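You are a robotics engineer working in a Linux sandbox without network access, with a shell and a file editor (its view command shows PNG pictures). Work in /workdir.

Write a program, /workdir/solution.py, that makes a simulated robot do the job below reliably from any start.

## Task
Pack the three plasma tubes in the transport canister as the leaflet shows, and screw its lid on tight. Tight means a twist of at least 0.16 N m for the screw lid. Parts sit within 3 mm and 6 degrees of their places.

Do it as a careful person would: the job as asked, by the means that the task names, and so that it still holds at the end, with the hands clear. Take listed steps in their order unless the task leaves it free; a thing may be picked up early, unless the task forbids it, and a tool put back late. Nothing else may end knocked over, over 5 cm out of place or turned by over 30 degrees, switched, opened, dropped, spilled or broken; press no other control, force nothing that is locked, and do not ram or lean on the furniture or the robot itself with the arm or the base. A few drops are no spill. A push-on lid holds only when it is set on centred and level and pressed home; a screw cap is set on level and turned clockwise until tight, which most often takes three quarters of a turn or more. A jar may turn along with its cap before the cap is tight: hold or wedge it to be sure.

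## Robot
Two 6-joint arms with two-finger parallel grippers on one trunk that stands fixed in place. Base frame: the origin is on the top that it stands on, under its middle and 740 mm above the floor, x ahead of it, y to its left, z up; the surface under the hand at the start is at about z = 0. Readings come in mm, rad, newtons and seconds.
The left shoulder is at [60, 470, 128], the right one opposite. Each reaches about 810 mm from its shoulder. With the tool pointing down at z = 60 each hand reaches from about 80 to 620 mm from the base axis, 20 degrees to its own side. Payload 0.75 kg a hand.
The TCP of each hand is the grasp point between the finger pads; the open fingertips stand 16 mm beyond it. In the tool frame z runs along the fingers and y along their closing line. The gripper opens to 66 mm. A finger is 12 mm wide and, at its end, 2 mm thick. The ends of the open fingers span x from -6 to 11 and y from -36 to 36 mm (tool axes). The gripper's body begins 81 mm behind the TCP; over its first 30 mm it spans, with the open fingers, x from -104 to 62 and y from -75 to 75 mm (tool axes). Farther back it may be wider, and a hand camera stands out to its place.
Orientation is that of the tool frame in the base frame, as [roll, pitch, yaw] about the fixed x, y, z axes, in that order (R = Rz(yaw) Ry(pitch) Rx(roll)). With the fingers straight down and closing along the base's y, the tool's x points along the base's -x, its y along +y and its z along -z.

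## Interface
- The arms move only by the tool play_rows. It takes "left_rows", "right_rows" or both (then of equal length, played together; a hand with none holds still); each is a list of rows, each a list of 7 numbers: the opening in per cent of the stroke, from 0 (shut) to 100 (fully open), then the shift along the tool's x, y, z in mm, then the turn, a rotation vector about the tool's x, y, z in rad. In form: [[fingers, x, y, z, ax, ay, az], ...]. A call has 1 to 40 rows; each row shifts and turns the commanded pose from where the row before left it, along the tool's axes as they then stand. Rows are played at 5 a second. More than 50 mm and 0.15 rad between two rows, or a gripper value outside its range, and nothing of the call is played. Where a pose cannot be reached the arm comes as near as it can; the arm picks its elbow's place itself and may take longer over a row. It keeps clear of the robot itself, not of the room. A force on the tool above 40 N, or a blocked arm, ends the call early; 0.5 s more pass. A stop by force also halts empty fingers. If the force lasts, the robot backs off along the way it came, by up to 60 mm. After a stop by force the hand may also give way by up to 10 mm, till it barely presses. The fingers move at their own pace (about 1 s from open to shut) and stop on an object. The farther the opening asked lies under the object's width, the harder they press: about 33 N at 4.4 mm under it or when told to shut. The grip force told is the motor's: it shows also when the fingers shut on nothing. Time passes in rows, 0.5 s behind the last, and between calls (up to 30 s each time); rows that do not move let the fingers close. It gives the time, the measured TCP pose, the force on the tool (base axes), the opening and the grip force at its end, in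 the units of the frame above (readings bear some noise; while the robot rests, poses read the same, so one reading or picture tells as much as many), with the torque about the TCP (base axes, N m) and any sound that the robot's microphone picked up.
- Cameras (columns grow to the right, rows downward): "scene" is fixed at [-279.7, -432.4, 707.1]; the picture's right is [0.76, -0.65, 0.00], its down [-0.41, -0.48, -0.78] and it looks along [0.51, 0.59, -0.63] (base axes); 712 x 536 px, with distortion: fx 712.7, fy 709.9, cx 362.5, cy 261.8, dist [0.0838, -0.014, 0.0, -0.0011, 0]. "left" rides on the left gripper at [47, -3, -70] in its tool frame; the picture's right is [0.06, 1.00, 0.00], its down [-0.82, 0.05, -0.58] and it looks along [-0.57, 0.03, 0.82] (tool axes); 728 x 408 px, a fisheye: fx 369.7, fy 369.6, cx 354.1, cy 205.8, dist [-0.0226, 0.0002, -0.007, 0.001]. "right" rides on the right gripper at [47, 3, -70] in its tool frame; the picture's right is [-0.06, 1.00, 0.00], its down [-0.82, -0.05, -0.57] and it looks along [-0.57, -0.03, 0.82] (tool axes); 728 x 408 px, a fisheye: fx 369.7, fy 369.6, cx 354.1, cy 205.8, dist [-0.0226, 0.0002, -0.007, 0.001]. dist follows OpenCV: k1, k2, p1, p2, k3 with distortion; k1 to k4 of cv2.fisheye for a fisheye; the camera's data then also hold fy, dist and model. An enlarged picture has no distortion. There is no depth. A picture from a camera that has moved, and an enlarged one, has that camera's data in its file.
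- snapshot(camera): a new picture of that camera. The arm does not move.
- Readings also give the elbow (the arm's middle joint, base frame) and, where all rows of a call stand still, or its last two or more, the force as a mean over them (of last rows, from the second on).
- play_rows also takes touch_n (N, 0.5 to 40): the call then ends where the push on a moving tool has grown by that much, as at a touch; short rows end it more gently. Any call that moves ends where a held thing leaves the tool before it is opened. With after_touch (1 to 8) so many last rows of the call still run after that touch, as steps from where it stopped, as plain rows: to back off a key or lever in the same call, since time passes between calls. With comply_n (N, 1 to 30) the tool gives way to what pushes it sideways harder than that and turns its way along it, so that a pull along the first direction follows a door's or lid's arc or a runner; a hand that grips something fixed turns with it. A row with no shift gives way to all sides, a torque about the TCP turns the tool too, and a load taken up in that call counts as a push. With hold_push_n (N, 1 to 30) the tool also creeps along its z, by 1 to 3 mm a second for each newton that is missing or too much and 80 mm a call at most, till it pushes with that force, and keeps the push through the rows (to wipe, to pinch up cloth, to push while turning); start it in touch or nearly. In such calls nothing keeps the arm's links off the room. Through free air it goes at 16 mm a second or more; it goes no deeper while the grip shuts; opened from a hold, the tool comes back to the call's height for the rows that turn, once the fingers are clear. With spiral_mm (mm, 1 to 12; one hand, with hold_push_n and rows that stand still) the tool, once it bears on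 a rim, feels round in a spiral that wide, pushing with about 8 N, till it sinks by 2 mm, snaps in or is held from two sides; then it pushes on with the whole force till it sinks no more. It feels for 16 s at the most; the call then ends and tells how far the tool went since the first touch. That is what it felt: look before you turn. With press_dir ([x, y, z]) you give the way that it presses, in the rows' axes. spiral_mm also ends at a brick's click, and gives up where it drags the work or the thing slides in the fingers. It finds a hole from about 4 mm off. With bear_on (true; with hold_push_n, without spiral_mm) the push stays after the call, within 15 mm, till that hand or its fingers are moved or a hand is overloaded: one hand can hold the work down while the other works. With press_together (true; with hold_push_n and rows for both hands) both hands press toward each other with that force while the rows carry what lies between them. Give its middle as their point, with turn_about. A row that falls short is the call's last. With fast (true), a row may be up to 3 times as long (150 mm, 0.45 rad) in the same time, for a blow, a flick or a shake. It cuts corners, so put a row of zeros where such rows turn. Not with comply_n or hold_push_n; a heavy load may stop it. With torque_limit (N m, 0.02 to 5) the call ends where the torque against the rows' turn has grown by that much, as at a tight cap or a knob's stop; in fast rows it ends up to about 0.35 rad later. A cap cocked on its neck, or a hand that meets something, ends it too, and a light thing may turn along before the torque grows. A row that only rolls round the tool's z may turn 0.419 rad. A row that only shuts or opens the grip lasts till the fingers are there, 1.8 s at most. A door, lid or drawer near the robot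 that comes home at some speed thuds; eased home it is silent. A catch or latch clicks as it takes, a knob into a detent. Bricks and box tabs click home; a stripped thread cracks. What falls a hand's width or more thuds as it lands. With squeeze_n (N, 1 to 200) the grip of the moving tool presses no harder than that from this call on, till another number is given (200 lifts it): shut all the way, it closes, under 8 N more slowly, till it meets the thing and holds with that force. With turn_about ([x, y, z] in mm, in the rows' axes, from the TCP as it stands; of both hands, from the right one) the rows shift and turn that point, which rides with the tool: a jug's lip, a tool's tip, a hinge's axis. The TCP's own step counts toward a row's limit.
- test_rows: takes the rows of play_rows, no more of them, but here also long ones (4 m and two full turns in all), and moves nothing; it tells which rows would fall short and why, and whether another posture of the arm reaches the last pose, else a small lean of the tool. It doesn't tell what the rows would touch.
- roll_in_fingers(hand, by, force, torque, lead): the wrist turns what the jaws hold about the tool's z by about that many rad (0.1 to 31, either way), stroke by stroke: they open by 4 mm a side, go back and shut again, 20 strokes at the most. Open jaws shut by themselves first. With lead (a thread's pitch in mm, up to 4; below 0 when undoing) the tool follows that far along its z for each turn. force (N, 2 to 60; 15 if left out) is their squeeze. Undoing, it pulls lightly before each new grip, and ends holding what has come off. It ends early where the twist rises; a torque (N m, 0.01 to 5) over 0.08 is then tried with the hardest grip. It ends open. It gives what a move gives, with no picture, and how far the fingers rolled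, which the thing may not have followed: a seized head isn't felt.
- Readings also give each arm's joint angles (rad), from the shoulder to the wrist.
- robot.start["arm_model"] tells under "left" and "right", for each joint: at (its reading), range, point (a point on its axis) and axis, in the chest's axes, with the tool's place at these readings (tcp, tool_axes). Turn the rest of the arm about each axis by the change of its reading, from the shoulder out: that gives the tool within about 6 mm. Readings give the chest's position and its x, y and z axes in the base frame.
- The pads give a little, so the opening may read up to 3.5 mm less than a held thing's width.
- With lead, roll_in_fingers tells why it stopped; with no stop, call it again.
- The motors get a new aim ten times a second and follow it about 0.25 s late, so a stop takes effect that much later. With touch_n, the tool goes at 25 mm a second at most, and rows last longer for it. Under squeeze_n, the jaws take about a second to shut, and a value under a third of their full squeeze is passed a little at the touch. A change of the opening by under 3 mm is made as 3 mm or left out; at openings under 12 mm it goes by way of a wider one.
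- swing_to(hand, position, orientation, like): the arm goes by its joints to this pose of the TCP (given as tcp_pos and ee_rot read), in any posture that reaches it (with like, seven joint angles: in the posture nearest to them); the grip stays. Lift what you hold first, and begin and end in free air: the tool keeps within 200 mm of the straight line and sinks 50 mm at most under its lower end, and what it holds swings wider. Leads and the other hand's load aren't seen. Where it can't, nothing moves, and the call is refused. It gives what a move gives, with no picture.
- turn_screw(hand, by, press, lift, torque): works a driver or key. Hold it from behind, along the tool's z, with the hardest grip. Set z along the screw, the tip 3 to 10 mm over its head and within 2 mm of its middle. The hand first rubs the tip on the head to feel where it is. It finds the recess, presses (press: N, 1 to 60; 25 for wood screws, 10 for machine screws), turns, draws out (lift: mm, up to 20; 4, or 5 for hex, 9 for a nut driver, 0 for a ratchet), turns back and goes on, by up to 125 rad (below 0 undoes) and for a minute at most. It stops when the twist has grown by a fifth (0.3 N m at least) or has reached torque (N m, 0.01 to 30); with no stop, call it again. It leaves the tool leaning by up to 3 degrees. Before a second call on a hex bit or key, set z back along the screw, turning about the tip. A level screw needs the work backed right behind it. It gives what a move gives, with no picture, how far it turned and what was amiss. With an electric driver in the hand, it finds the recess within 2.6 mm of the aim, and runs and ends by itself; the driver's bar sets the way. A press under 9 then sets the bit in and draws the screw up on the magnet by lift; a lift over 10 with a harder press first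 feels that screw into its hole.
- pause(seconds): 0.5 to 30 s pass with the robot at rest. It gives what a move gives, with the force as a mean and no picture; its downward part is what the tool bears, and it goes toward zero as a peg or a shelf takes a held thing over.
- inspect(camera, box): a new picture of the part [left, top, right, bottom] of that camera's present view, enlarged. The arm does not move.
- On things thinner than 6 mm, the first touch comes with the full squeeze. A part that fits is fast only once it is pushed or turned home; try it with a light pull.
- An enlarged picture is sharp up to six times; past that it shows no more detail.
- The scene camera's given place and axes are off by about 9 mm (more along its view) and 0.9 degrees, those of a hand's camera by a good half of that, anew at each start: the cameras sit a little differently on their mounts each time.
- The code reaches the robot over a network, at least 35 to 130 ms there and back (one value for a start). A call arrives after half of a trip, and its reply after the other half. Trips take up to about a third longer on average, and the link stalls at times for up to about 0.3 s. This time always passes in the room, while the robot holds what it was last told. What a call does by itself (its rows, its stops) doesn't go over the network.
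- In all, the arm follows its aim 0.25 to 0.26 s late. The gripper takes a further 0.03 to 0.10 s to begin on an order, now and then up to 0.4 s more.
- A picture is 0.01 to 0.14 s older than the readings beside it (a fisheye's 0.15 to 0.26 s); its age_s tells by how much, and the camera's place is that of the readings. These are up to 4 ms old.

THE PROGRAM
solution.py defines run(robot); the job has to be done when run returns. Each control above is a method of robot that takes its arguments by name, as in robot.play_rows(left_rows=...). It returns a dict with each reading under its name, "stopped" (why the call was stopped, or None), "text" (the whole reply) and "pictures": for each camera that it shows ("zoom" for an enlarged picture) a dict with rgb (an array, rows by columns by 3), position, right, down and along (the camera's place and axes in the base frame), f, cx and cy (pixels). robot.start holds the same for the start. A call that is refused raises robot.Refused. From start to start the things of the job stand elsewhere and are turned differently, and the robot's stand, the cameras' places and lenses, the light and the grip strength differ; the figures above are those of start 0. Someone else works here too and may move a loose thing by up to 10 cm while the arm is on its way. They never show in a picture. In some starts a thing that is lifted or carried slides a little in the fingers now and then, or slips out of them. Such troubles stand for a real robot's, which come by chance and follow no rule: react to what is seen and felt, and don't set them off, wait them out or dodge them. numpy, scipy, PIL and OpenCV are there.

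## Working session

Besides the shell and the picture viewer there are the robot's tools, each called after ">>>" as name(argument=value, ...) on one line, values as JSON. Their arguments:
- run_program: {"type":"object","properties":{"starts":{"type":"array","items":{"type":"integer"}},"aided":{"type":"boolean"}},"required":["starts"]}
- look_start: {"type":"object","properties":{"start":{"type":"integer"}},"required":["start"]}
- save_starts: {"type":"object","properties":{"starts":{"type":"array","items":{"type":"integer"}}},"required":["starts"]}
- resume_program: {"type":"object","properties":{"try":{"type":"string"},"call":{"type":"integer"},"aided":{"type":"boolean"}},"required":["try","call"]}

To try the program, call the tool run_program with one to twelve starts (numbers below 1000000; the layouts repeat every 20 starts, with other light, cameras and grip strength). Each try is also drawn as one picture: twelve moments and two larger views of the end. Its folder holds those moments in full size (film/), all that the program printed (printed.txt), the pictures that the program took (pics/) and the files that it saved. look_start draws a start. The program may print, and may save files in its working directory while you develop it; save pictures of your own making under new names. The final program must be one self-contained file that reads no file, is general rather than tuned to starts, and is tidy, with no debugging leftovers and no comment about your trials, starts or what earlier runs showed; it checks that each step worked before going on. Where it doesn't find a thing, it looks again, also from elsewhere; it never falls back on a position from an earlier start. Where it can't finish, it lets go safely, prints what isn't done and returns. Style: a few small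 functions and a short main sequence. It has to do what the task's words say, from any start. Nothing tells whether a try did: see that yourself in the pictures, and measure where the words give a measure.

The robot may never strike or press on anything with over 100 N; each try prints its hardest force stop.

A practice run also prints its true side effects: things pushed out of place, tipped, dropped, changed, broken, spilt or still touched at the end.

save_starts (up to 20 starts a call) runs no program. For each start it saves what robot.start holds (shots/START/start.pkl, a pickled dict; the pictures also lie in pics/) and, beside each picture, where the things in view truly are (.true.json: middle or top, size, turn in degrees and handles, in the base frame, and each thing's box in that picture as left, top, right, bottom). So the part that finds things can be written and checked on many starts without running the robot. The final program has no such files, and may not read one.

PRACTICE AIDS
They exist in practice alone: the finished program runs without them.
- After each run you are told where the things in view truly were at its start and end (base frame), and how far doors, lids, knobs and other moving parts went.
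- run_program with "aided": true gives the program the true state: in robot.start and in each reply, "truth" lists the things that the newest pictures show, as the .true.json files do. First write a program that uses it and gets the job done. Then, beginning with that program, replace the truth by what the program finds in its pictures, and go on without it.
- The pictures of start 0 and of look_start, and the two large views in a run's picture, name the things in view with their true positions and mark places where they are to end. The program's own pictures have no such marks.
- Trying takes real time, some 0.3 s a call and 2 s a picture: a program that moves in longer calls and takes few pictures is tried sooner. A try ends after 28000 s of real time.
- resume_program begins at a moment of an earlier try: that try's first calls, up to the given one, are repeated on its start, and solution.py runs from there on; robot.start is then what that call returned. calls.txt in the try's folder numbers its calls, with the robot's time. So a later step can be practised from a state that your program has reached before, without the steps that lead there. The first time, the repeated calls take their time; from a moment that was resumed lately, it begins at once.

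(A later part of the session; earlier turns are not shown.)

```bash
cd /workdir && cat dev/p7_handle.py dev/main.py
```

```text
# ---------------------------------------------------------------- getting ready

def retry(step, bench, *arguments, times=8):
    """Do a step; where it fails, say so and do it again from the state it left, in another way if there is one."""
    bench.shunned = []
    for _ in range(times - 1):
        try:
            return step(bench, *arguments)
        except Failed as problem:
            print(f"{problem}; trying again")
            bench.shunned.append(bench.visited)
    return step(bench, *arguments)


def find_mount(bench, arm, vantages):
    x, y, yaw, pitch = next(vantages)
    bench.travel(arm, pose([x, -y * arm.side, 250], downward(yaw * arm.side, pitch)))
    arm.find_mount()


def calibrate(bench, arm):
    """Look at the canister from several sides and make the arm's model agree with that; gives its place."""
    canister, sightings = bench.canister, []
    canister.pose = None
    bench.find([canister], [arm], reach=56)
    for yaw, pitch in (0, -0.3), (-0.9, -0.3), (-1.5, 0), (0.9, -0.3), (0, -0.6), (0.5, 0), (-0.5, -0.55):
        frame = viewpoint(canister.place + 10 * Z, arm.heading(canister.place) + arm.side * yaw, pitch, 140)
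        if bench.rate(arm, [frame], 1, STROKE, None) < np.inf:
            bench.go(arm, frame)
            sightings.append((arm.q.copy(), inv(arm.pose()) @ bench.track(arm, canister, 16 if sightings else 36)))
            canister.pose, twist = arm.calibrate(sightings)
    if len(sightings) < 3:
        raise Failed(f"the {arm.name} hand gets too few views of the canister")
    arm.mount = twist @ arm.mount
    return canister.place


def agree(bench, places):
    """Correct the first joints, so that both arms see the canister in the same place."""
    if norm(places[0] - places[1]) < 30:
        bench.canister.note(pose(np.mean(places, 0)))
        for arm, place in zip(bench.arms(1), places):
            arm.offsets[0] += arm.side * (arm.heading(bench.canister.place) - arm.heading(place))


def survey(bench):
    """Calibrate both arms, and find the parts, the rack and the boards."""
    for arm in bench.left, bench.right:
        retry(find_mount, bench, arm, iter(VANTAGES), times=len(VANTAGES))
    agree(bench, [retry(calibrate, bench, arm, times=4) for arm in bench.arms(1)])
    for arm in bench.arms(-1):
        bench.find([thing for thing in bench.things if thing.side == arm.side])
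        view = bench.overview(arm, VANTAGES[0])
        bench.hide_known(view)
        bench.covered |= boards(view) & (TABLE[..., 1] * arm.side < 40)
    bench.rack = [post(tube.place * [1, 1, 0], tube.place * [1, 1, 0] + 38 * Z, 25)
                  for tube in bench.tubes if tube.part is RACKED_TUBE]


# ---------------------------------------------------------------- picking up and putting down

def standoff(part, held):
    """The shift back along the fingers that brings their tips clear of a part."""
    return pose(-Z * (TIP + 8 - part.hull(held)[:, 2].min()))


def approach(part, frame, held):
    """The poses for gripping a part: to look from, to start from, to grip in and to lift to."""
    grip = frame @ inv(held)
    start = grip @ standoff(part, held)
    return [start @ pose([12, 0, -25]), start, grip, shifted(grip, 60 * Z)]


def grasp(bench, arm, thing, held, plan):
    arm.open(thing.part.opening)
    bench.go(arm, plan.frames[0], plan.bend)
    close_on(bench, arm, thing, held, plan)


def close_on(bench, arm, thing, held, plan):
    """Look at a thing once more, and shut the fingers on it."""
    part, before = thing.part, thing.pose
    bench.track(arm, thing)
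    if angle(before[:3, 2], thing.pose[:3, 2]) > 12 * DEG or norm(before[:3, 3] - thing.place) > 15:
        raise Failed(f"the {part.name} lies differently")
    _, start, grip, _ = approach(part, realigned(plan.frames[2] @ held, thing.pose), held)
    arm.settle(start)
    arm.move(grip, 8, free=False)
    arm.grip(part.squeeze)
    if not 1.2 * part.radius < arm.gap < 2 * part.radius + 4:
        let_go(arm, part, held)
        raise Failed(f"the fingers missed the {part.name}")


def let_go(arm, part, held):
    """Open the fingers and draw them back. If the canister's mouth keeps them from opening, lift them out first."""
    arm.open(part.opening)
    for _ in range(4):
        if arm.gap < min(part.opening, 2 * CANISTER.radius) - 3:
            arm.open(arm.gap - 4)
            arm.move(shifted(arm.pose(), 3 * Z), free=False)
            arm.open(part.opening)
    arm.move(arm.pose() @ standoff(part, held) @ pose(-5 * Z), 12, free=False)


def pry(arm):
    """Rock the lid just above its board, in case it sticks on the board's ring."""
    foot = arm.load_pose() @ pose(-LID.half * Z)
    hand = inv(foot) @ arm.pose()
    for tilt in (0, 0), (13, 0), (-13, 0), (0, 13), (0, -13), (0, 0):
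        arm.move(shifted(nudged(foot, np.r_[0, 0, 0, tilt, 0]) @ hand, 8 * Z), free=False)


def take(bench, arm, thing, held, plan):
    """Grip a thing and lift it a little."""
    grasp(bench, arm, thing, held, plan)
    frame, arm.load, arm.held, thing.pose = thing.pose, thing, held, None
    if thing.part is LID and LID.foot(frame) > 5 and frame[2, 2] > 0.95:
        pry(arm)
    if thing.part is RACKED_TUBE:
        thing.lie, thing.lies = FALLEN_TUBE, (FALLEN_TUBE,)
        arm.move(arm.pose() @ pose(-20 * Z), 6, free=False)
    arm.move(shifted(arm.pose(), 18 * Z), 8, free=False)


def check_load(arm):
    """See how the load sits in the fingers."""
    part = arm.load.part
    view = arm.look(arm.load_pose()[:3, 3], part.size + 14)
    found = find_in_fingers(view, part, arm.pose(), arm.held, arm.gap)
    if found.share > 0.6:
        arm.held = realigned(arm.held, inv(arm.pose()) @ found.pose)
    return found.share > 0.6


def ways_to_stand(part, place, arm, held):
    """The options for putting a load on the table: upright if it can be, else on its side."""
    tilt = 0 if held[2, 2] < 0.3 and part is not TUBE else np.pi / 2 * np.sign(held[0, 2])
    axes = turn(-Y * tilt)
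    frames = [pose(place, turn(Z * yaw) @ axes) for yaw in YAWS]
    frames = [shifted(frame, -part.foot(frame) * Z) @ inv(held) for frame in frames]
    return [[shifted(frame, 30 * Z), frame, frame @ standoff(part, held)] for frame in frames]


def stand(arm):
    """Lower the load onto the table and let go of it."""
    thing = arm.load
    check_load(arm)
    arm.descend(shifted(arm.pose(), -thing.part.foot(arm.load_pose()) * Z))
    arm.relax()
    thing.note(arm.load_pose())
    let_go(arm, thing.part, arm.held)


def put_down(bench, arm, place):
    thing = arm.load
    options = ways_to_stand(thing.part, place, arm, arm.held)
    bench.go_best(arm, options, thing.part.opening, f"put the {thing.part.name} down")
    stand(arm)


def plan_grasp(bench, arms, thing, pitches, next_options):
    """The arm, hold and plan for the best grasp after which one of next_options(arm, held) is possible."""
    best = None, None, Plan(np.inf, None, 1)
    for arm in arms:
        for pitch in pitches:
            held = holding(thing.part, pitch * DEG)
            options = [approach(thing.part, thing.pose @ spin(yaw), held) for yaw in YAWS]
            plan = bench.choose(arm, options, thing.part.opening, thing)
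            if plan.cost < best[2].cost:
                cost = plan.cost + bench.choose(arm, next_options(arm, held), thing.part.opening, thing).cost
                best = min(best, (arm, held, plan._replace(cost=cost + abs(pitch) / 40)), key=lambda way: way[2].cost)
        if best[0]:
            break
    return best


def spare_place(bench, thing, near):
    """A free place near another where the nearer arm can turn a thing over."""
    out = norm((TABLE - shoulder(-np.sign(near[1])))[..., :2], axis=-1)
    return bench.free_place(thing, near, (out > 230) & (out < 420) & (TABLE[..., 0] > 70) & (TABLE[..., 0] < 230))


def turn_up(bench, thing):
    """Pick a thing up and set it down again, nearer to upright."""
    place = spare_place(bench, thing, thing.place)
    for pitches in (0, 15, -15, 30, -30, 45, -45, 60, -60), (120, -120, 135, -135, 150, -150):
        arm, held, plan = plan_grasp(bench, bench.arms(-thing.place[1]), thing, pitches,
                                     partial(ways_to_stand, thing.part, place))
        if arm:
            take(bench, arm, thing, held, plan)
            return put_down(bench, arm, place)
    raise Failed(f"no hand gets at the {thing.part.name}")


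def fetch(bench, thing):
    """Get a thing into a hand so that it can go into or onto the canister; gives the arm."""
    for _ in range(4):
        for arm in [arm for arm in bench.arms(1) if arm.load is thing]:
            if bench.choose(arm, ways_in(bench, thing, arm, arm.held), arm.gap, bench.canister).cost < np.inf:
                return arm
            put_down(bench, arm, spare_place(bench, thing, arm.load_pose()[:3, 3]))
        bench.find([thing])
        pitches = (30, 45, 60) if thing.part is TUBE else (0,)
        arm, held, plan = plan_grasp(bench, bench.arms(-thing.place[1]), thing, pitches,
                                     partial(ways_in, bench, thing))
        if arm:
            take(bench, arm, thing, held, plan)
            return arm
        turn_up(bench, thing)
    raise Failed(f"the {thing.part.name} does not stay upright")


def ready_canister(bench):
    """Make sure that the canister's place is known, and move it to where both hands can work over it."""
    canister = bench.canister
    for arm in bench.arms(1):
        if arm.load is canister:
            stand(arm)
    bench.find([canister])
    if not in_reach(canister.place):
        goal = pose(bench.free_place(canister, canister.place, in_reach(TABLE, 12)) + CANISTER.half * Z)
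        held = holding(CANISTER)
        options = [approach(CANISTER, canister.pose @ spin(yaw), held) + [goal @ spin(yaw) @ inv(held)] for yaw in YAWS]
        plans = [(bench.choose(arm, options, STROKE, canister), arm) for arm in bench.arms(1) if not arm.load]
        plan, arm = min(plans, key=lambda pair: pair[0].cost)
        if plan.cost == np.inf:
            return
        take(bench, arm, canister, held, plan)
        arm.move(shifted(plan.frames[-1], 18 * Z), 10)
        stand(arm)


# ---------------------------------------------------------------- the job

def run(robot):
    bench = Bench(robot)
    steps = [("find the parts", survey),
             ("put the pad in", pack, bench.pad),
             ("put the foam insert in", pack, bench.foam),
             *((f"put tube {number} in", pack, tube) for number, tube in enumerate(bench.tubes, 1)),
             ("set the lid on", set_lid_on),
             ("screw the lid further", screw_on, 5.4),
             ("screw the lid down", screw_on, 2.4),
             ("tighten the lid", tighten),
             ("check the lid", check_lid)]
    try:
        while steps:
            _, step, *arguments = steps[0]
            retry(step, bench, *arguments)
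            steps.pop(0)
        print("The canister is packed and its lid is tight.")
    except Failed as problem:
        print(f"Stopped: {problem}. Not done: " + "; ".join(step[0] for step in steps) + ".")
    try:
        retry(clear_hands, bench)
    except Failed as problem:
        print(f"The hands are not clear: {problem}.")
```

```bash
cd /workdir && cat dev/p8_pack.py
```

```text
# ---------------------------------------------------------------- packing

HOMES = {PAD.name: PAD_HOME, FOAM.name: FOAM_HOME, TUBE.name: TUBE_HOME}
LOWEST_TIPS = {PAD.name: 64, FOAM.name: 68, TUBE.name: 103}      # clear of the rim and of the other tubes
FOAM_LEAN = pose([FOAM.radius - 4, 0, -FOAM.half], turn(18 * DEG * Y)) @ pose([-FOAM.radius, 0, FOAM.half])
TIGHT = 0.36                               # N m: twice what is asked, to be safe from the wrist's friction
WOUND_BACK = 2.6                           # the wrist's roll at the start of a stroke on the lid


def inside(bench, thing, height):
    """The point at a height over the canister's foot, on the line along which a thing goes in."""
    point = bench.canister.place + (height - CANISTER.half) * Z
    if thing in bench.tubes:
        point += apply(bench.holes, HOLES[bench.filled() - (thing in bench.packed)]) * [1, 1, 0]
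    return point


def entry_height(bench, thing):
    return FOAM_HOME + FOAM.half if thing in bench.tubes else 2 * CANISTER.half


def carry_height(bench):
    """The height of a load's foot at which it clears what stands in the canister, even if it slides a little."""
    return TUBE_HOME + TUBE.half + 28 if bench.filled() else SAFE_HEIGHT


def ways_in(bench, thing, arm, held):
    """The options for bringing a thing in: the poses to look at the canister from, and at the entry."""
    part, entry, options = thing.part, inside(bench, thing, entry_height(bench, thing)), []
    for yaw in [arm.heading(entry) + WOUND_BACK] if thing is bench.lid else YAWS:
        upright = pose(entry + part.half * Z, turn(Z * yaw))
        frames = [upright @ inv(held)] + [upright @ FOAM_LEAN @ inv(held)] * (part is FOAM)
        for side in 1, -1:
            beside = pose(entry, frames[0][:3, :3]) @ pose(Y * side * max(3.8 * part.radius, 60))
            options.append([beside @ pose(Z * (carry_height(bench) - part.foot(beside @ held)) / beside[2, 2]), *frames])
    return options


def see_holes(bench, arm):
    """Find how the foam in the canister is turned, and see that the tubes packed so far are still in it."""
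    view = bench.look(arm, inside(bench, bench.foam, 85), 45, bench.canister)
    foam = spun(view, shifted(bench.holes, inside(bench, bench.foam, FOAM_HOME)), bench.filled())
    if any(purple_caps(view, foam)[:bench.filled()] < 0.3):
        raise Failed("a packed tube is not seen in the canister")
    bench.holes = pose(axes=foam[:3, :3])


def bring_over(bench, arm):
    """Bring the load to just over its entry, by what the camera sees of it and of the canister.

    Gives the tool's pose as a function of the height of the load's foot.
    """
    thing, held, holes = arm.load, arm.held, bench.holes
    options = ways_in(bench, thing, arm, held)
    frames = bench.go_best(arm, options, arm.gap, f"bring the {thing.part.name} in", bench.canister)
    if not check_load(arm) or angle(held[:3, 2], arm.held[:3, 2]) > 12 * DEG:
        raise Failed(f"the {thing.part.name} is not where it was in the fingers")
    bench.track(arm, bench.canister)
    if bench.foam in bench.packed:
        see_holes(bench, arm)
    if thing in bench.tubes and angle(holes[:3, 0], bench.holes[:3, 0]) > 15 * DEG:
        raise Failed("the foam insert has turned")

    def at(foot, stance=FOAM_LEAN if thing is bench.foam else pose()):
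        upright = pose(inside(bench, thing, foot + thing.part.half), (frames[1] @ held)[:3, :3])
        return upright @ stance @ inv(arm.held)
    arm.move(at(carry_height(bench)))
    arm.move(at(entry_height(bench, thing) + 14))
    arm.settle(at(entry_height(bench, thing) + 4))
    return at


def lower(arm, goal):
    """Lower the load; if it catches on the way, lift it again."""
    start = arm.pose()
    if not arm.descend(goal):
        arm.move(shifted(start, 10 * Z), 8, free=False)
        raise Failed(f"the {arm.load.part.name} caught on the way in")


def insert(bench, arm):
    """Put the load in as deep as the fingers can go, and let it slide the rest of the way."""
    thing, at = arm.load, bring_over(bench, arm)
    if thing is bench.foam:                # it fits closely: dip one edge in, then stand it up against the wall
        lower(arm, at(entry_height(bench, thing) - 5))
        at = partial(at, stance=pose(2.5 * X))
        arm.move(at(entry_height(bench, thing) - 6), 2, free=False)
    tips = apply(at(0), hand_points(arm.gap))[:, 2].min() - inside(bench, thing, 0)[2]
    lower(arm, at(max(LOWEST_TIPS[thing.part.name] - tips, HOMES[thing.part.name] - thing.part.half)))
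    let_go(arm, thing.part, arm.held)
    bench.packed.append(thing)


def pad_excess(bench, arm):
    """How far over its place the pad's yellow ends on the canister's far wall; None if there is none."""
    view = bench.look(arm, bench.canister.place, 55, bench.canister)
    away = np.arctan2(*(bench.canister.place - view.eye)[1::-1]) + np.linspace(-0.5, 0.5, 9)
    heights = np.arange(10, 80.0)
    wall = np.array([inside(bench, bench.pad, height) + 23 * around(away) for height in heights])
    yellow = np.median(np.nan_to_num(view.tint_at(wall, YELLOW)), 1)
    fall = yellow[:-6] - yellow[6:]
    return heights[np.argmax(fall)] + 3 - PAD_HOME - PAD.half if fall.max() > 0.15 else None


def top_excess(bench, arm, thing):
    """How far over its place the foam or the last tube stands; None if it is not there."""
    view, part = bench.look(arm, inside(bench, thing, 90), 50, bench.canister), thing.part
    home, yaws = inside(bench, thing, HOMES[part.name]), np.arange(0, 120 if part is FOAM else 1, 12) * DEG

    def top(eye):
        model = part.edges(eye)
        return only(model, model.points[:, 2] > 22)
    for heights, shift, tilt in ([-1, 1], 1.5, 1), (range(6, 45, 6), 4, 8):
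        fits = [fit(view, top, shifted(spin(yaw), home + up * Z), shift, tilt) for up in heights for yaw in yaws]
        found = max(fits, key=lambda found: found.share)
        if found.share > 0.7:
            return (apply(found.pose, part.half * Z) - home - part.half * Z) @ view.axes[:, 1] / view.axes[2, 1]
    return None


def excess(bench, thing):
    """Look into the canister, again from elsewhere if need be: how far over its place does a thing stand?"""
    bench.find([bench.canister])
    place = inside(bench, thing, 45 if thing is bench.pad else 75)
    pitches = (0.1,) if thing is bench.pad else (-0.45, -0.3)
    for turns, arm in itertools.product([(0, -0.3, 0.3, -0.9, 0.9), (-0.6, 0.6, -1.3, 1.3)], bench.arms(thing.side)):
        facing = np.arctan2(*(bench.canister.place - place)[1::-1]) if thing in bench.tubes else arm.heading(place)
        plan = bench.choose(arm, [[viewpoint(place, facing + yaw, pitch)] for yaw in turns for pitch in pitches], STROKE)
        if plan.cost < np.inf:
            arm.open()
            bench.go(arm, plan.frames[0], plan.bend)
            bench.track(arm, bench.canister)
            high = pad_excess(bench, arm) if thing is bench.pad else top_excess(bench, arm, thing)
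            if thing is bench.foam:
                see_holes(bench, arm)
            if high is not None:
                return high
    return None


def push_home(bench, thing, high):
    """Push a thing that stands too high down with the shut fingers, gently and while it gives way."""
    arm = bench.arms(thing.side)[0]
    top = inside(bench, thing, HOMES[thing.part.name] + thing.part.half + high + TIP)
    frames = [pose(top, downward(yaw)) @ pose(-PAD_X * X) for yaw in YAWS]
    arm.grip(5)
    bench.go_best(arm, [[shifted(frame, 22 * Z), frame] for frame in frames], 0, "push", bench.canister)
    start = arm.pose()
    arm.descend(shifted(start, -(high + 22) * Z))
    arm.move(start, free=False)


def pack(bench, thing):
    """Put a thing in the canister, and see that it sits in its place."""
    if thing not in bench.packed:
        ready_canister(bench)
        insert(bench, fetch(bench, thing))
    high = excess(bench, thing)
    if high is None or high > 40:
        bench.packed.remove(thing)
        thing.lies += {PAD.name: (PAD_ON_RIM,), FOAM.name: (FOAM_ON_RIM,)}.get(thing.part.name, ())
        raise Failed(f"the {thing.part.name} is not in the canister")
    if high > 3 and thing is not bench.pad:     # the foam will push the pad down
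        push_home(bench, thing, high)
        raise Failed(f"the {thing.part.name} stood {high:.0f} mm too high")


# ---------------------------------------------------------------- the lid

def stroke(bench, arm, held, middle, sweep):
    """Turn the lid clockwise while pressing it down, and let go of it."""
    axes = realigned(arm.pose() @ held, pose())[:3, :3]
    try:
        arm.press([pose(middle - THREAD * a * Z, turn(-Z * a) @ axes) @ inv(held)
                   for a in np.linspace(0, sweep, int(sweep / 0.12))], 12)
    finally:
        bench.lid.note(arm.pose() @ held)
        arm.relax()
        let_go(arm, LID, held)


def set_lid_on(bench):
    """Set the lid on the canister, and start it on its thread."""
    lid = bench.lid
    if lid.lie is not LID_ON_CANISTER:
        ready_canister(bench)
        arm = fetch(bench, lid)
        lower(arm, bring_over(bench, arm)(LID_SET_ON - LID.half - 1))
        lid.lie, lid.lies = LID_ON_CANISTER, (LID_ON_CANISTER,)
        stroke(bench, arm, arm.held, inside(bench, lid, LID_SET_ON), 5.4)


def screw_on(bench, sweep):
    """Take a new grip on the lid with the wrist wound back, and turn it further."""
    lid, held = bench.lid, holding(LID)
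    bench.find([lid])
    for arm in bench.arms(1):
        frames = approach(LID, lid.pose @ spin(arm.heading(lid.place) + min(WOUND_BACK, sweep / 2)), held)
        plan = bench.choose(arm, [frames[:3]], STROKE, lid)
        if plan.cost < np.inf:
            grasp(bench, arm, lid, held, plan)
            return stroke(bench, arm, held, lid.place, sweep)
    raise Failed("no hand gets at the lid on the canister")


def side_hold(lid, yaw):
    """The poses for holding the canister from the side, under the lid's rim: to look from, start from and grip in."""
    axes = downward(yaw, -57 * DEG)
    grip = pose(lid.place + (18 - LID_HOME) * Z, axes) @ pose([-PAD_X, 0, -10])
    return [shifted(grip @ pose(-55 * Z), 30 * Z), grip @ pose(-40 * Z), grip]


def plan_tightening(bench, held):
    """The best way for one hand to hold the canister while the other twists the lid from above."""
    lid, ways = bench.lid, []
    for holder, twister in bench.arms(1), bench.arms(-1):
        for yaw in holder.heading(lid.place) + np.linspace(-0.9, 0.9, 13):
            hold = bench.choose(holder, [side_hold(lid, yaw)], STROKE, lid)
            twist = bench.choose(twister, [approach(LID, lid.pose @ spin(yaw - np.pi), held)[:3]], STROKE, lid)
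            ways.append((hold.cost + twist.cost + 2 * abs(yaw - holder.heading(lid.place)), holder, hold, twister, twist, yaw))
    cost, *way = min(ways, key=lambda way: way[0])
    if cost == np.inf:
        raise Failed("there is no room to hold the canister")
    return way


def twist_tight(arm):
    """Turn the gripped lid in short strokes till the wrist's torque shows that it is tight; gives that torque."""
    steps = arm.aim[5] + arm.side * np.linspace(-0.125, 0.125, 13)
    arm.open()
    arm.roll_to(steps[0] - 0.05 * arm.side)
    arm.roll_to(steps[0])
    idle, peaks = arm.torque, []
    while len(peaks) < 60:
        arm.grip(LID.squeeze)
        peaks.append(0)
        for joint in steps[1:]:
            arm.roll_to(joint)
            peaks[-1] = max(peaks[-1], arm.torque - idle)
            if peaks[-1] > TIGHT:
                break
        arm.roll_to(arm.q[5])
        arm.open()
        if peaks[-1] > TIGHT or sum(peak > 0.7 * TIGHT for peak in peaks) > 3:     # or the fingers slip
            return peaks[-1]
        arm.roll_to(steps[0])
    raise Failed("the lid does not get tight")


def tighten(bench):
    """Hold the canister with one hand and twist the lid tight with the other."""
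    lid, held = bench.lid, holding(LID._replace(depth=14))
    bench.find([lid])
    holder, hold, twister, twist, yaw = plan_tightening(bench, held)
    aside = shifted(twist.frames[0], 90 * around(yaw))
    holder.open()
    twister.open()
    bench.go(holder, hold.frames[0], hold.bend)
    bench.track(holder, lid)
    _, start, grip = side_hold(lid, yaw)
    holder.settle(start)
    try:
        holder.move(grip, 8, free=False)
        holder.grip(LID.squeeze)
        if holder.gap < 1.7 * CANISTER.radius:
            raise Failed("the fingers missed the canister")
        holder.press([holder.pose()], 3)
        bench.travel(twister, aside, twist.bend)
        try:
            twister.move(twist.frames[0])
            close_on(bench, twister, lid, held, twist)
            return twist_tight(twister)
        finally:
            let_go(twister, LID, held)
            twister.move(aside)
            bench.park(twister)
    finally:
        holder.relax()
        holder.open()
        holder.move(start, 12, free=False)
        holder.move(hold.frames[0])


def check_lid(bench):
    """See that the lid sits level and all the way down."""
    lid, arm = bench.lid, bench.right
    bench.find([lid])
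    options = [[viewpoint(lid.place, arm.heading(lid.place) + yaw, -0.4)] for yaw in np.arange(-1, 1.1, 0.5)]
    bench.go_best(arm, options, STROKE, "look at the lid")
    seen = bench.track(arm, lid)
    if seen[2, 3] > LID_HOME + 4 or angle(seen[:3, 2], Z) > 5 * DEG:
        raise Failed("the lid is not screwed down level")


def clear_hands(bench):
    """Put down whatever is still held, and take both hands away."""
    for arm in bench.arms(-1):
        if arm.load:
            put_down(bench, arm, spare_place(bench, arm.load, arm.load_pose()[:3, 3]))
        arm.open()
        bench.park(arm)
```

>>> run_program(starts=[67,85,82], aided=true)

```text
start 67: the program ran to its end; ended at 517 s after 282 calls; force stops 0; side effects: none; picture: runs/036_start67/film.png
truly, at the start (base frame, mm): transport canister middle [150.0, -119.0, 31.0], turned -106.0 degrees; absorbent pad middle [67.0, 121.0, 18.0], turned 168.0 degrees; foam insert middle [248.0, 203.0, 25.0], turned -126.0 degrees; plasma tube middle [108.0, 73.0, 51.0], turned -93.0 degrees; plasma tube middle [148.0, 72.0, 51.0], turned -93.0 degrees; plasma tube middle [188.0, 70.0, 51.0], turned -93.0 degrees; screw lid middle [94.0, -245.0, 35.0], turned 95.0 degrees; canister leaflet middle [413.0, -137.0, 133.0], turned -104.0 degrees; tube board middle [144.0, 112.0, 19.0], turned -93.0 degrees; lid board middle [161.0, -302.0, 7.0], turned -96.0 degrees
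truly, at the end (base frame, mm): transport canister middle [144.0, -38.0, 31.0], turned -106.0 degrees; foam insert middle [144.0, -37.0, 45.0], turned -110.0 degrees; plasma tube middle [153.0, -30.0, 61.0], turned -94.0 degrees; plasma tube middle [133.0, -34.0, 61.0], turned -95.0 degrees; plasma tube middle [146.0, -49.0, 61.0], turned -74.0 degrees; screw lid middle [75.0, -93.0, 30.0], turned 129.0 degrees; lid board middle [161.0, -302.0, 7.0], turned -96.0 degrees; canister leaflet middle [413.0, -137.0, 133.0], turned -104.0 degrees; tube board middle [145.0, 112.0, 19.0], turned -93.0 degrees
the right arm was stopped; trying again
the right arm refused: it found no way there; nothing moved; trying again
the right arm was stopped; trying again
the right arm refused: it found no way there; nothing moved; trying again
the right arm was stopped; trying again
the right arm refused: it found no way there; nothing moved; trying again
the right arm was stopped; trying again
Stopped: the right arm refused: it found no way there; nothing moved. Not done: set the lid on; screw the lid further; screw the lid down; tighten the lid; check the lid.

start 85: the program ran to its end; ended at 1094 s after 528 calls; force stops 0; side effects: none; picture: runs/036_start85/film.png
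truly, at the start (base frame, mm): transport canister middle [112.0, -29.0, 31.0], turned -83.0 degrees; absorbent pad middle [55.0, 135.0, 15.0], turned 136.0 degrees; foam insert middle [173.0, 279.0, 25.0], turned 34.0 degrees; plasma tube middle [112.0, 108.0, 51.0], turned -96.0 degrees; plasma tube middle [151.0, 104.0, 51.0], turned -96.0 degrees; plasma tube middle [191.0, 100.0, 51.0], turned -96.0 degrees; screw lid middle [78.0, -293.0, 37.0], turned -110.0 degrees; canister leaflet middle [380.0, 60.0, 133.0], turned -91.0 degrees; tube board middle [151.0, 144.0, 19.0], turned -96.0 degrees; lid board middle [29.0, -246.0, 7.0], turned -81.0 degrees
truly, at the end (base frame, mm): transport canister middle [233.0, -306.0, 31.0], turned 46.0 degrees; foam insert middle [234.0, -306.0, 45.0], turned 174.0 degrees; plasma tube middle [223.0, -311.0, 61.0], turned 29.0 degrees; plasma tube middle [244.0, -313.0, 61.0], turned 14.0 degrees; screw lid middle [233.0, -306.0, 86.0], turned 147.0 degrees; lid board middle [29.0, -246.0, 7.0], turned -81.0 degrees; tube board middle [151.0, 145.0, 19.0], turned -96.0 degrees; canister leaflet middle [413.0, 57.0, 133.0], turned -97.0 degrees
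the pad is not where it was; trying again
the left arm was stopped; trying again
the lid caught on the way in; trying again
the canister is not where it was; trying again
not found: canister; trying again
not found: canister; trying again
not found: canister; trying again
not found: canister; trying again
not found: canister; trying again
Stopped: not found: canister. Not done: set the lid on; screw the lid further; screw the lid down; tighten the lid; check the lid.

start 82: the program ran to its end; ended at 699 s after 351 calls; force stops 0; side effects: none; picture: runs/036_start82/film.png
truly, at the start (base frame, mm): transport canister middle [101.0, -89.0, 31.0], turned -127.0 degrees; absorbent pad middle [43.0, 230.0, 18.0], turned 20.0 degrees; foam insert middle [175.0, 271.0, 30.0], turned -48.0 degrees; plasma tube middle [88.0, 132.0, 51.0], turned -87.0 degrees; plasma tube middle [128.0, 134.0, 51.0], turned -87.0 degrees; plasma tube middle [168.0, 136.0, 51.0], turned -87.0 degrees; screw lid middle [131.0, -206.0, 34.0], turned -111.0 degrees; canister leaflet middle [355.0, -152.0, 133.0], turned -84.0 degrees; tube board middle [121.0, 174.0, 19.0], turned -87.0 degrees; lid board middle [51.0, -278.0, 7.0], turned -78.0 degrees
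truly, at the end (base frame, mm): transport canister middle [99.0, -32.0, 31.0], turned 179.0 degrees; foam insert middle [99.0, -31.0, 45.0], turned -120.0 degrees; plasma tube middle [89.0, -26.0, 61.0], turned -155.0 degrees; screw lid middle [99.0, -32.0, 80.0], turned 35.0 degrees; lid board middle [51.0, -278.0, 7.0], turned -78.0 degrees; canister leaflet middle [355.0, -152.0, 133.0], turned -84.0 degrees; tube board middle [121.0, 173.0, 19.0], turned -87.0 degrees
The canister is packed and its lid is tight.
```

```bash
cd /workdir && cat dev/show.sh && grep -n "STEP" runs/036_start67/say.txt | head -40 && awk '/set_lid_on/{f=1} f' runs/036_start67/say.txt | cut -c1-260 | head -60
```

```text
#!/bin/bash
# show.sh RUN [from-pattern]: the log without the calibration views
awk -v p="${2:-calib left}" '$0~p{f=1} f' /workdir/runs/$1/say.txt | cut -c1-${3:-170}
1:[0 p-1 t0] STEP survey
2:[0 p-1 t0] STEP find_mount
4:[3 p0 t7] STEP find_mount
6:[7 p1 t14] STEP calibrate
16:[30 p10 t61] STEP calibrate
31:[70 p27 t143] STEP pad pack
44:[116 p34 t225] STEP foam insert pack
56:[151 p40 t287] STEP tube pack
66:[180 p46 t336] STEP tube pack
76:[213 p52 t392] STEP tube pack
86:[249 p58 t457] STEP set_lid_on
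101:[269 p59 t489] STEP clear_hands
[249 p58 t457] STEP set_lid_on
[252 p59 t462]   see lid [  92.6 -243.2   34.7] ax[-0.15  0.12  0.98] 0.97 1.00  T[94.0, -245.0, 35.0] t12 y95.0
[255 p59 t468]   gripped right lid gap 58.80 cost 1.02 bend 1 off [ 0.8  -1.09 -0.59] q [ 1.58 -0.14  2.37 -0.21  1.03  0.69]
[258 p59 t476] SHORT ["right hand out of reach, approached as far as the arm can: row 18 (row 18: the arm would meet the robot's body; short by 10.0 mm and 0.105 rad)"]
[259 p59 t479] PRINT the right arm was stopped; trying again
[260 p59 t479] PRINT the right arm refused: it found no way there; nothing moved; trying again
[261 p59 t480] SHORT ["right hand out of reach, approached as far as the arm can: row 1 (row 1: the arm would meet the robot's body; short by 13.0 mm and 0.105 rad)"]
[262 p59 t482] PRINT the right arm was stopped; trying again
[263 p59 t482] PRINT the right arm refused: it found no way there; nothing moved; trying again
[264 p59 t483] SHORT ["right hand out of reach, approached as far as the arm can: row 1 (row 1: the arm would meet the robot's body; short by 14.0 mm and 0.122 rad)"]
[265 p59 t485] PRINT the right arm was stopped; trying again
[266 p59 t485] PRINT the right arm refused: it found no way there; nothing moved; trying again
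[267 p59 t486] SHORT ["right hand out of reach, approached as far as the arm can: row 1 (row 1: the arm would meet the robot's body; short by 13.0 mm and 0.122 rad)"]
[268 p59 t489] PRINT the right arm was stopped; trying again
[269 p59 t489] PRINT Stopped: the right arm refused: it found no way there; nothing moved. Not done: set the lid on; screw the lid further; screw the lid down; tighten the lid; check the lid.
[269 p59 t489] STEP clear_hands
[273 p60 t497]   load [ 3.5 -0.1 20. ] ax[ 0.    0.01 -1.  ] 0.70 0.78 gap 58.80
[280 p60 t511]   stood
[282 p60 t517] END real 430.83
```

```bash
cd /workdir && awk '/set_lid_on/{f=1} f' runs/036_start85/say.txt | cut -c1-260 | head -70
```

```text
[250 p63 t483] STEP set_lid_on
[254 p64 t497]   see lid [  77.3 -294.    36.2] ax[ 0.19 -0.25  0.95] 0.89 1.00  T[78.0, -293.0, 37.0] t17 y-110.0
[258 p64 t505]   gripped right lid gap 58.90 cost 2.13 bend 1 off [ 0.27 -0.03  1.  ] q [ 1.12 -0.58  2.73  0.4   0.88 -0.95]
[262 p65 t514]   load [ 4.3 -0.3 21.2] ax[-0.03  0.02 -1.  ] 0.78 0.79 gap 58.90
[263 p66 t514]   see canister [115.2 -28.9  29.6] ax[ 0.01 -0.    1.  ] 0.86 0.63  T[115.0, -28.0, 31.0] t0 y-82.0
[264 p67 t514]   holes -42.00
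[267 p67 t521]   hover [ 0.18  0.09 10.39]
[270 p67 t527] PRINT the lid caught on the way in; trying again
[273 p68 t531]   load [ 3.6 -0.  25.1] ax[-0.01  0.   -1.  ] 0.86 0.80 gap 58.90
[274 p69 t531]   see canister [ 95.1 -19.5  37.8] ax[-0.02  0.01  1.  ] 0.25 0.56  T[207.0, -94.0, 98.0] t1 y-82.0
[274 p69 t531] PRINT the canister is not where it was; trying again
[280 p71 t554]   see canister [325.1 216.5  29.7] ax[-0.02 -0.11  0.99] 0.26 0.59  T[185.0, -379.0, 160.0] t1 y46.0
[282 p72 t558]   see canister [13.  25.2 31.4] ax[-0.04  0.06  1.  ] 0.50 0.64  T[185.0, -379.0, 160.0] t1 y46.0
[286 p74 t567]   see canister [297.2 114.8  34.4] ax[-0.15  0.13  0.98] 0.27 0.62  T[185.0, -380.0, 160.0] t1 y46.0
[288 p75 t571]   see canister [  58.7 -135.6   27.5] ax[-0.05 -0.32  0.94] 0.06 0.46  T[185.0, -380.0, 160.0] t1 y46.0
[290 p76 t576]   see canister [323.   78.7  26.4] ax[0.06 0.18 0.98] 0.31 0.61  T[185.0, -380.0, 160.0] t1 y46.0
[294 p78 t586]   see canister [355.  233.2  20.7] ax[-0.04 -0.05  1.  ] 0.35 0.64  T[185.0, -380.0, 160.0] t1 y46.0
[296 p79 t589]   see canister [192.3 171.9  41.6] ax[-0.07 -0.02  1.  ] 0.39 0.58  T[185.0, -380.0, 160.0] t1 y46.0
[298 p80 t592]   see canister [132.  176.9  23.5] ax[ 0.22 -0.06  0.97] 0.29 0.59  T[185.0, -380.0, 160.0] t1 y46.0
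[303 p82 t604]   see canister [353.7 216.2  27.3] ax[-0.04  0.11  0.99] 0.40 0.54  T[185.0, -380.0, 160.0] t1 y45.0
[307 p83 t611]   see canister [339.8  89.3  29.4] ax[ 0.   -0.11  0.99] 0.35 0.44  T[184.0, -380.0, 161.0] t1 y45.0
[311 p84 t619]   see canister [58.3 18.8 32.5] ax[ 0.12 -0.03  0.99] 0.45 0.59  T[184.0, -380.0, 161.0] t1 y45.0
[313 p85 t623]   see canister [285.8  98.5  27.5] ax[0.18 0.02 0.98] 0.15 0.61  T[184.0, -380.0, 161.0] t1 y45.0
[317 p86 t630]   see canister [114.1 181.2  24.9] ax[ 0.01 -0.09  1.  ] 0.37 0.59  T[184.0, -380.0, 161.0] t1 y45.0
[317 p86 t630] PRINT not found: canister; trying again
[321 p88 t643]   see canister [330.7 223.1  30. ] ax[-0.06  0.02  1.  ] 0.23 0.63  T[184.0, -380.0, 161.0] t1 y45.0
[323 p89 t647]   see canister [14.3 23.5 28.7] ax[-0.03  0.05  1.  ] 0.51 0.57  T[184.0, -380.0, 161.0] t1 y45.0
[327 p91 t656]   see canister [317.3 100.   45.4] ax[-0.04  0.13  0.99] 0.24 0.57  T[184.0, -380.0, 161.0] t1 y45.0
[329 p92 t660]   see canister [  43.7 -185.5   29.9] ax[ 0.   -0.03  1.  ] 0.44 0.61  T[184.0, -380.0, 161.0] t1 y45.0
[331 p93 t665]   see canister [331.4  86.3  35.8] ax[0.04 0.18 0.98] 0.34 0.61  T[184.0, -380.0, 161.0] t1 y45.0
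[335 p95 t674]   see canister [198.3 171.7  32.5] ax[ 0.02 -0.02  1.  ] 0.35 0.48  T[184.0, -380.0, 161.0] t1 y45.0
[337 p96 t676]   see canister [119.  128.8  30.7] ax[0.01 0.06 1.  ] 0.15 0.54  T[184.0, -380.0, 161.0] t1 y45.0
[339 p97 t681]   see canister [323.2 -34.4  19.8] ax[-0.07  0.02  1.  ] 0.27 0.57  T[184.0, -380.0, 161.0] t1 y45.0
[344 p99 t694]   see canister [296.6 103.   34.1] ax[0.02 0.08 1.  ] 0.16 0.53  T[184.0, -380.0, 161.0] t1 y45.0
[348 p100 t701]   see canister [41.4  0.3 31.8] ax[0.04 0.04 1.  ] 0.65 0.51  T[184.0, -380.0, 161.0] t1 y45.0
[352 p101 t709]   see canister [367.4 106.3  42.5] ax[0.01 0.   1.  ] 0.49 0.54  T[184.0, -380.0, 161.0] t1 y45.0
[356 p102 t719]   see canister [150.6 200.6  39.3] ax[-0.03  0.18  0.98] 0.34 0.41  T[184.0, -380.0, 161.0] t1 y45.0
[356 p102 t719] PRINT not found: canister; trying again
[360 p104 t730]   see canister [10.8 29.3 37.5] ax[-0.04  0.07  1.  ] 0.49 0.64  T[184.0, -380.0, 161.0] t1 y45.0
[362 p105 t735]   see canister [340.4  88.7  34.2] ax[-0.09  0.06  0.99] 0.51 0.64  T[184.0, -380.0, 161.0] t1 y45.0
[366 p107 t742]   see canister [325.  104.3  47.9] ax[0.01 0.13 0.99] 0.23 0.43  T[184.0, -380.0, 161.0] t1 y46.0
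[368 p108 t746]   see canister [23.7 17.9 24.1] ax[-0.05  0.06  1.  ] 0.47 0.61  T[184.0, -380.0, 161.0] t1 y46.0
[370 p109 t750]   see canister [  59.6 -133.    29. ] ax[-0.02 -0.3   0.95] 0.03 0.43  T[184.0, -380.0, 161.0] t1 y46.0
[374 p111 t762]   see canister [328.6  16.2  28.1] ax[0.05 0.11 0.99] 0.15 0.53  T[184.0, -380.0, 161.0] t1 y46.0
[376 p112 t767]   see canister [200.6 171.1  28.5] ax[-0.06 -0.04  1.  ] 0.35 0.56  T[184.0, -380.0, 161.0] t1 y46.0
[378 p113 t769]   see canister [117.  179.4  41.8] ax[-0.04 -0.02  1.  ] 0.52 0.41  T[184.0, -380.0, 161.0] t1 y46.0
[383 p115 t783]   see canister [289.4  88.7  30.5] ax[0.09 0.07 0.99] 0.10 0.59  T[184.0, -380.0, 161.0] t1 y46.0
[387 p116 t790]   see canister [39.2  1.5 20.8] ax[0.06 0.06 1.  ] 0.65 0.50  T[184.0, -380.0, 161.0] t1 y46.0
[391 p117 t799]   see canister [364.3 109.1  23.7] ax[-0.04  0.03  1.  ] 0.63 0.39  T[184.0, -380.0, 161.0] t1 y46.0
[395 p118 t807]   see canister [143.7 158.   30.6] ax[ 0.02 -0.04  1.  ] 0.24 0.50  T[184.0, -380.0, 161.0] t1 y46.0
[397 p119 t810]   see canister [207.5  85.4  26.8] ax[ 0.03 -0.07  1.  ] 0.38 0.56  T[184.0, -380.0, 161.0] t1 y46.0
[397 p119 t810] PRINT not found: canister; trying again
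[401 p121 t823]   see canister [346.3  94.1  32.5] ax[-0.06  0.01  1.  ] 0.50 0.64  T[184.0, -380.0, 161.0] t1 y46.0
[403 p122 t827]   see canister [12.3 27.  31.9] ax[-0.01  0.03  1.  ] 0.57 0.50  T[184.0, -380.0, 161.0] t1 y46.0
[407 p124 t835]   see canister [331.7 103.3  39. ] ax[-0.07  0.04  1.  ] 0.27 0.57  T[184.0, -380.0, 161.0] t1 y46.0
[409 p125 t840]   see canister [  67.  -144.5   30.1] ax[-0.04 -0.2   0.98] 0.06 0.46  T[184.0, -380.0, 161.0] t1 y46.0
[411 p126 t844]   see canister [23.2  8.6 26.8] ax[-0.    0.04  1.  ] 0.44 0.65  T[184.0, -380.0, 161.0] t1 y46.0
[415 p128 t854]   see canister [199.7 174.   19.3] ax[0.01 0.03 1.  ] 0.41 0.45  T[184.0, -380.0, 161.0] t1 y46.0
[417 p129 t859]   see canister [326.7  17.   32.2] ax[-0.1   0.16  0.98] 0.17 0.58  T[184.0, -380.0, 161.0] t1 y46.0
[419 p130 t864]   see canister [133.  177.9  22.1] ax[ 0.23 -0.03  0.97] 0.28 0.61  T[184.0, -380.0, 161.0] t1 y46.0
[421 p131 t867]   see canister [ 86.4 107.4  39.4] ax[0.03 0.08 1.  ] 0.40 0.51  T[184.0, -380.0, 161.0] t1 y46.0
[426 p133 t880]   see canister [290.7  88.2  31.2] ax[-0.04 -0.01  1.  ] 0.13 0.52  T[184.0, -380.0, 161.0] t1 y46.0
[430 p134 t887]   see canister [24.7 10.1 39. ] ax[ 0.03 -0.02  1.  ] 0.62 0.36  T[184.0, -380.0, 161.0] t1 y46.0
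[434 p135 t896]   see canister [377.3  97.1  39.3] ax[0.04 0.01 1.  ] 0.33 0.57  T[184.0, -380.0, 161.0] t1 y46.0
[438 p136 t905]   see canister [143.9 195.6  39.5] ax[-0.2   0.02  0.98] 0.35 0.42  T[184.0, -380.0, 161.0] t1 y46.0
[440 p137 t908]   see canister [213.9 101.1  27.3] ax[ 0.08 -0.17  0.98] 0.34 0.42  T[184.0, -380.0, 161.0] t1 y46.0
[440 p137 t908] PRINT not found: canister; trying again
[444 p139 t919]   see canister [363.1  96.2  22.6] ax[-0.04  0.02  1.  ] 0.56 0.64  T[184.0, -380.0, 161.0] t1 y46.0
[446 p140 t924]   see canister [14.3 23.1 27. ] ax[ 0.02 -0.06  1.  ] 0.59 0.48  T[184.0, -380.0, 161.0] t1 y46.0
[450 p142 t932]   see canister [339.7 106.8  46.3] ax[0.01 0.09 1.  ] 0.27 0.42  T[184.0, -380.0, 161.0] t1 y46.0
```

```bash
cd /workdir && cat dev/mv.py; python3 dev/mv.py 036_start85 258 273; echo; python3 dev/mv.py 036_start67 252 282; sed -n 250,275p runs/036_start67/calls.txt | cut -c1-220
```

```text
import sys,pickle,numpy as np
np.set_printoptions(precision=2, suppress=True, linewidth=200)
M=pickle.load(open(f'/workdir/runs/{sys.argv[1]}/moves.pkl','rb')); a,b=int(sys.argv[2]),int(sys.argv[3])
for m in M:
    if a<=m['n']<=b: print(m['n'],m['arm'][0],m['at'].round(1),'gap',m['gap'],'F',m['F'],'T',m['T'],*(['q',m['q']] if len(sys.argv)>4 else []))
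258 r [  81.  -296.4   58.5] gap 58.9 F [3.0, -6.1, 11.8] T [-0.35, 0.34, 0.17]
259 r [  81.5 -296.6   77.2] gap 58.9 F [1.7, 2.9, -7.9] T [0.26, -0.1, -0.08]
260 r [  83.1 -298.2  180.3] gap 58.9 F [0.0, 3.4, -6.5] T [0.3, -0.15, -0.09]
261 r [204.3 -96.6 180.1] gap 58.9 F [-3.3, -11.5, -4.0] T [0.3, -0.02, -0.08]
265 r [114.1 -29.2 178.1] gap 58.9 F [-1.7, -14.2, -5.0] T [0.34, -0.05, 0.01]
266 r [111.5 -31.2 124.5] gap 58.9 F [0.0, 1.4, 4.8] T [-0.35, -0.07, 0.11]
267 r [113.  -31.8 115.3] gap 58.9 F [-0.3, 0.3, 4.4] T [-0.3, 0.14, -0.02]
268 r [113.1 -31.7 110.8] gap 58.9 F [0.3, 2.8, 8.2] T [-0.25, 0.19, 0.05]
269 r [113.7 -31.1 110.6] gap 58.9 F [2.3, 0.9, 12.4] T [-0.24, -0.18, 0.04]
270 r [112.4 -31.  124.5] gap 58.9 F [-0.6, -0.8, -7.9] T [0.29, 0.01, 0.0]
271 r [112.5 -30.5 170.5] gap 58.9 F [0.5, 0.4, -7.1] T [0.32, -0.04, 0.01]
272 r [205.2 -96.2 177.5] gap 58.9 F [4.6, 13.6, 0.9] T [-0.23, 0.15, -0.03]

253 r [  87.  -233.5   87.1] gap 65.8 F [-1.8, 0.2, 5.0] T [-0.29, -0.01, -0.12]
254 r [  91.9 -238.3   55.6] gap 65.8 F [-1.2, 1.3, 6.2] T [-0.3, 0.04, -0.08]
255 r [  92.2 -238.5   55.3] gap 58.8 F [-2.3, -3.0, 5.8] T [0.02, -0.08, 0.08]
256 r [  92.5 -238.7   73.9] gap 58.8 F [0.0, 0.5, -8.6] T [0.3, -0.02, 0.05]
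257 r [  92.7 -237.1  180.1] gap 58.8 F [0.9, 0.4, -8.3] T [0.27, -0.04, 0.02]
270 l [188.4 382.4 238.7] gap 65.5 F [4.6, -3.6, 5.0] T [0.24, 0.28, -0.01]
271 r [ 73.7 -97.5 173.5] gap 58.8 F [-0.3, 13.8, 2.9] T [-0.31, -0.05, 0.03]
272 r [ 71.8 -98.2  84.6] gap 58.8 F [0.8, -2.9, 1.0] T [0.24, 0.06, 0.02]
274 r [ 71.7 -96.   79.6] gap 58.8 F [-0.9, 1.2, 4.3] T [-0.28, -0.08, 0.0]
275 r [ 72.4 -94.4  70.6] gap 58.8 F [-1.3, 2.0, 5.4] T [-0.25, 0.0, -0.06]
276 r [ 72.5 -95.3  62. ] gap 58.8 F [0.4, 2.5, 4.8] T [-0.3, -0.02, -0.01]
277 r [ 72.3 -95.   52.2] gap 58.8 F [0.9, 1.9, 5.5] T [-0.33, -0.07, 0.01]
278 r [ 74.4 -93.   55.3] gap 58.8 F [-0.2, -2.3, -3.1] T [-0.04, 0.08, 0.03]
279 r [ 74.2 -92.5  55.7] gap 66.0 F [-0.7, -6.9, -3.6] T [0.2, -0.07, 0.02]
280 r [ 74.7 -89.3  97.8] gap 66.0 F [-0.3, 0.3, -8.1] T [0.28, -0.08, 0.04]
281 r [ 75.  -86.2 144.1] gap 66.0 F [-0.3, -2.0, -7.7] T [0.29, -0.03, 0.0]
282 r [ 194.4 -380.1  239.3] gap 66.0 F [6.5, 5.3, 5.0] T [0.22, -0.2, 0.04]
250 460.1 s play_rows
251 461.8 s play_rows
252 461.9 s inspect
253 463.9 s play_rows
254 466.0 s play_rows
255 467.6 s play_rows
256 469.5 s play_rows
257 471.9 s play_rows
258 476.1 s play_rows
259 478.6 s pause
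260 479.5 s play_rows
261 482.0 s pause
262 482.9 s play_rows
263 485.4 s pause
264 486.3 s play_rows
265 488.9 s pause
266 490.7 s play_rows
267 494.8 s play_rows
268 496.9 s play_rows
269 497.0 s inspect
270 499.2 s play_rows
271 501.3 s play_rows
272 503.5 s play_rows
273 505.6 s play_rows
274 507.2 s play_rows
275 508.7 s play_rows
```

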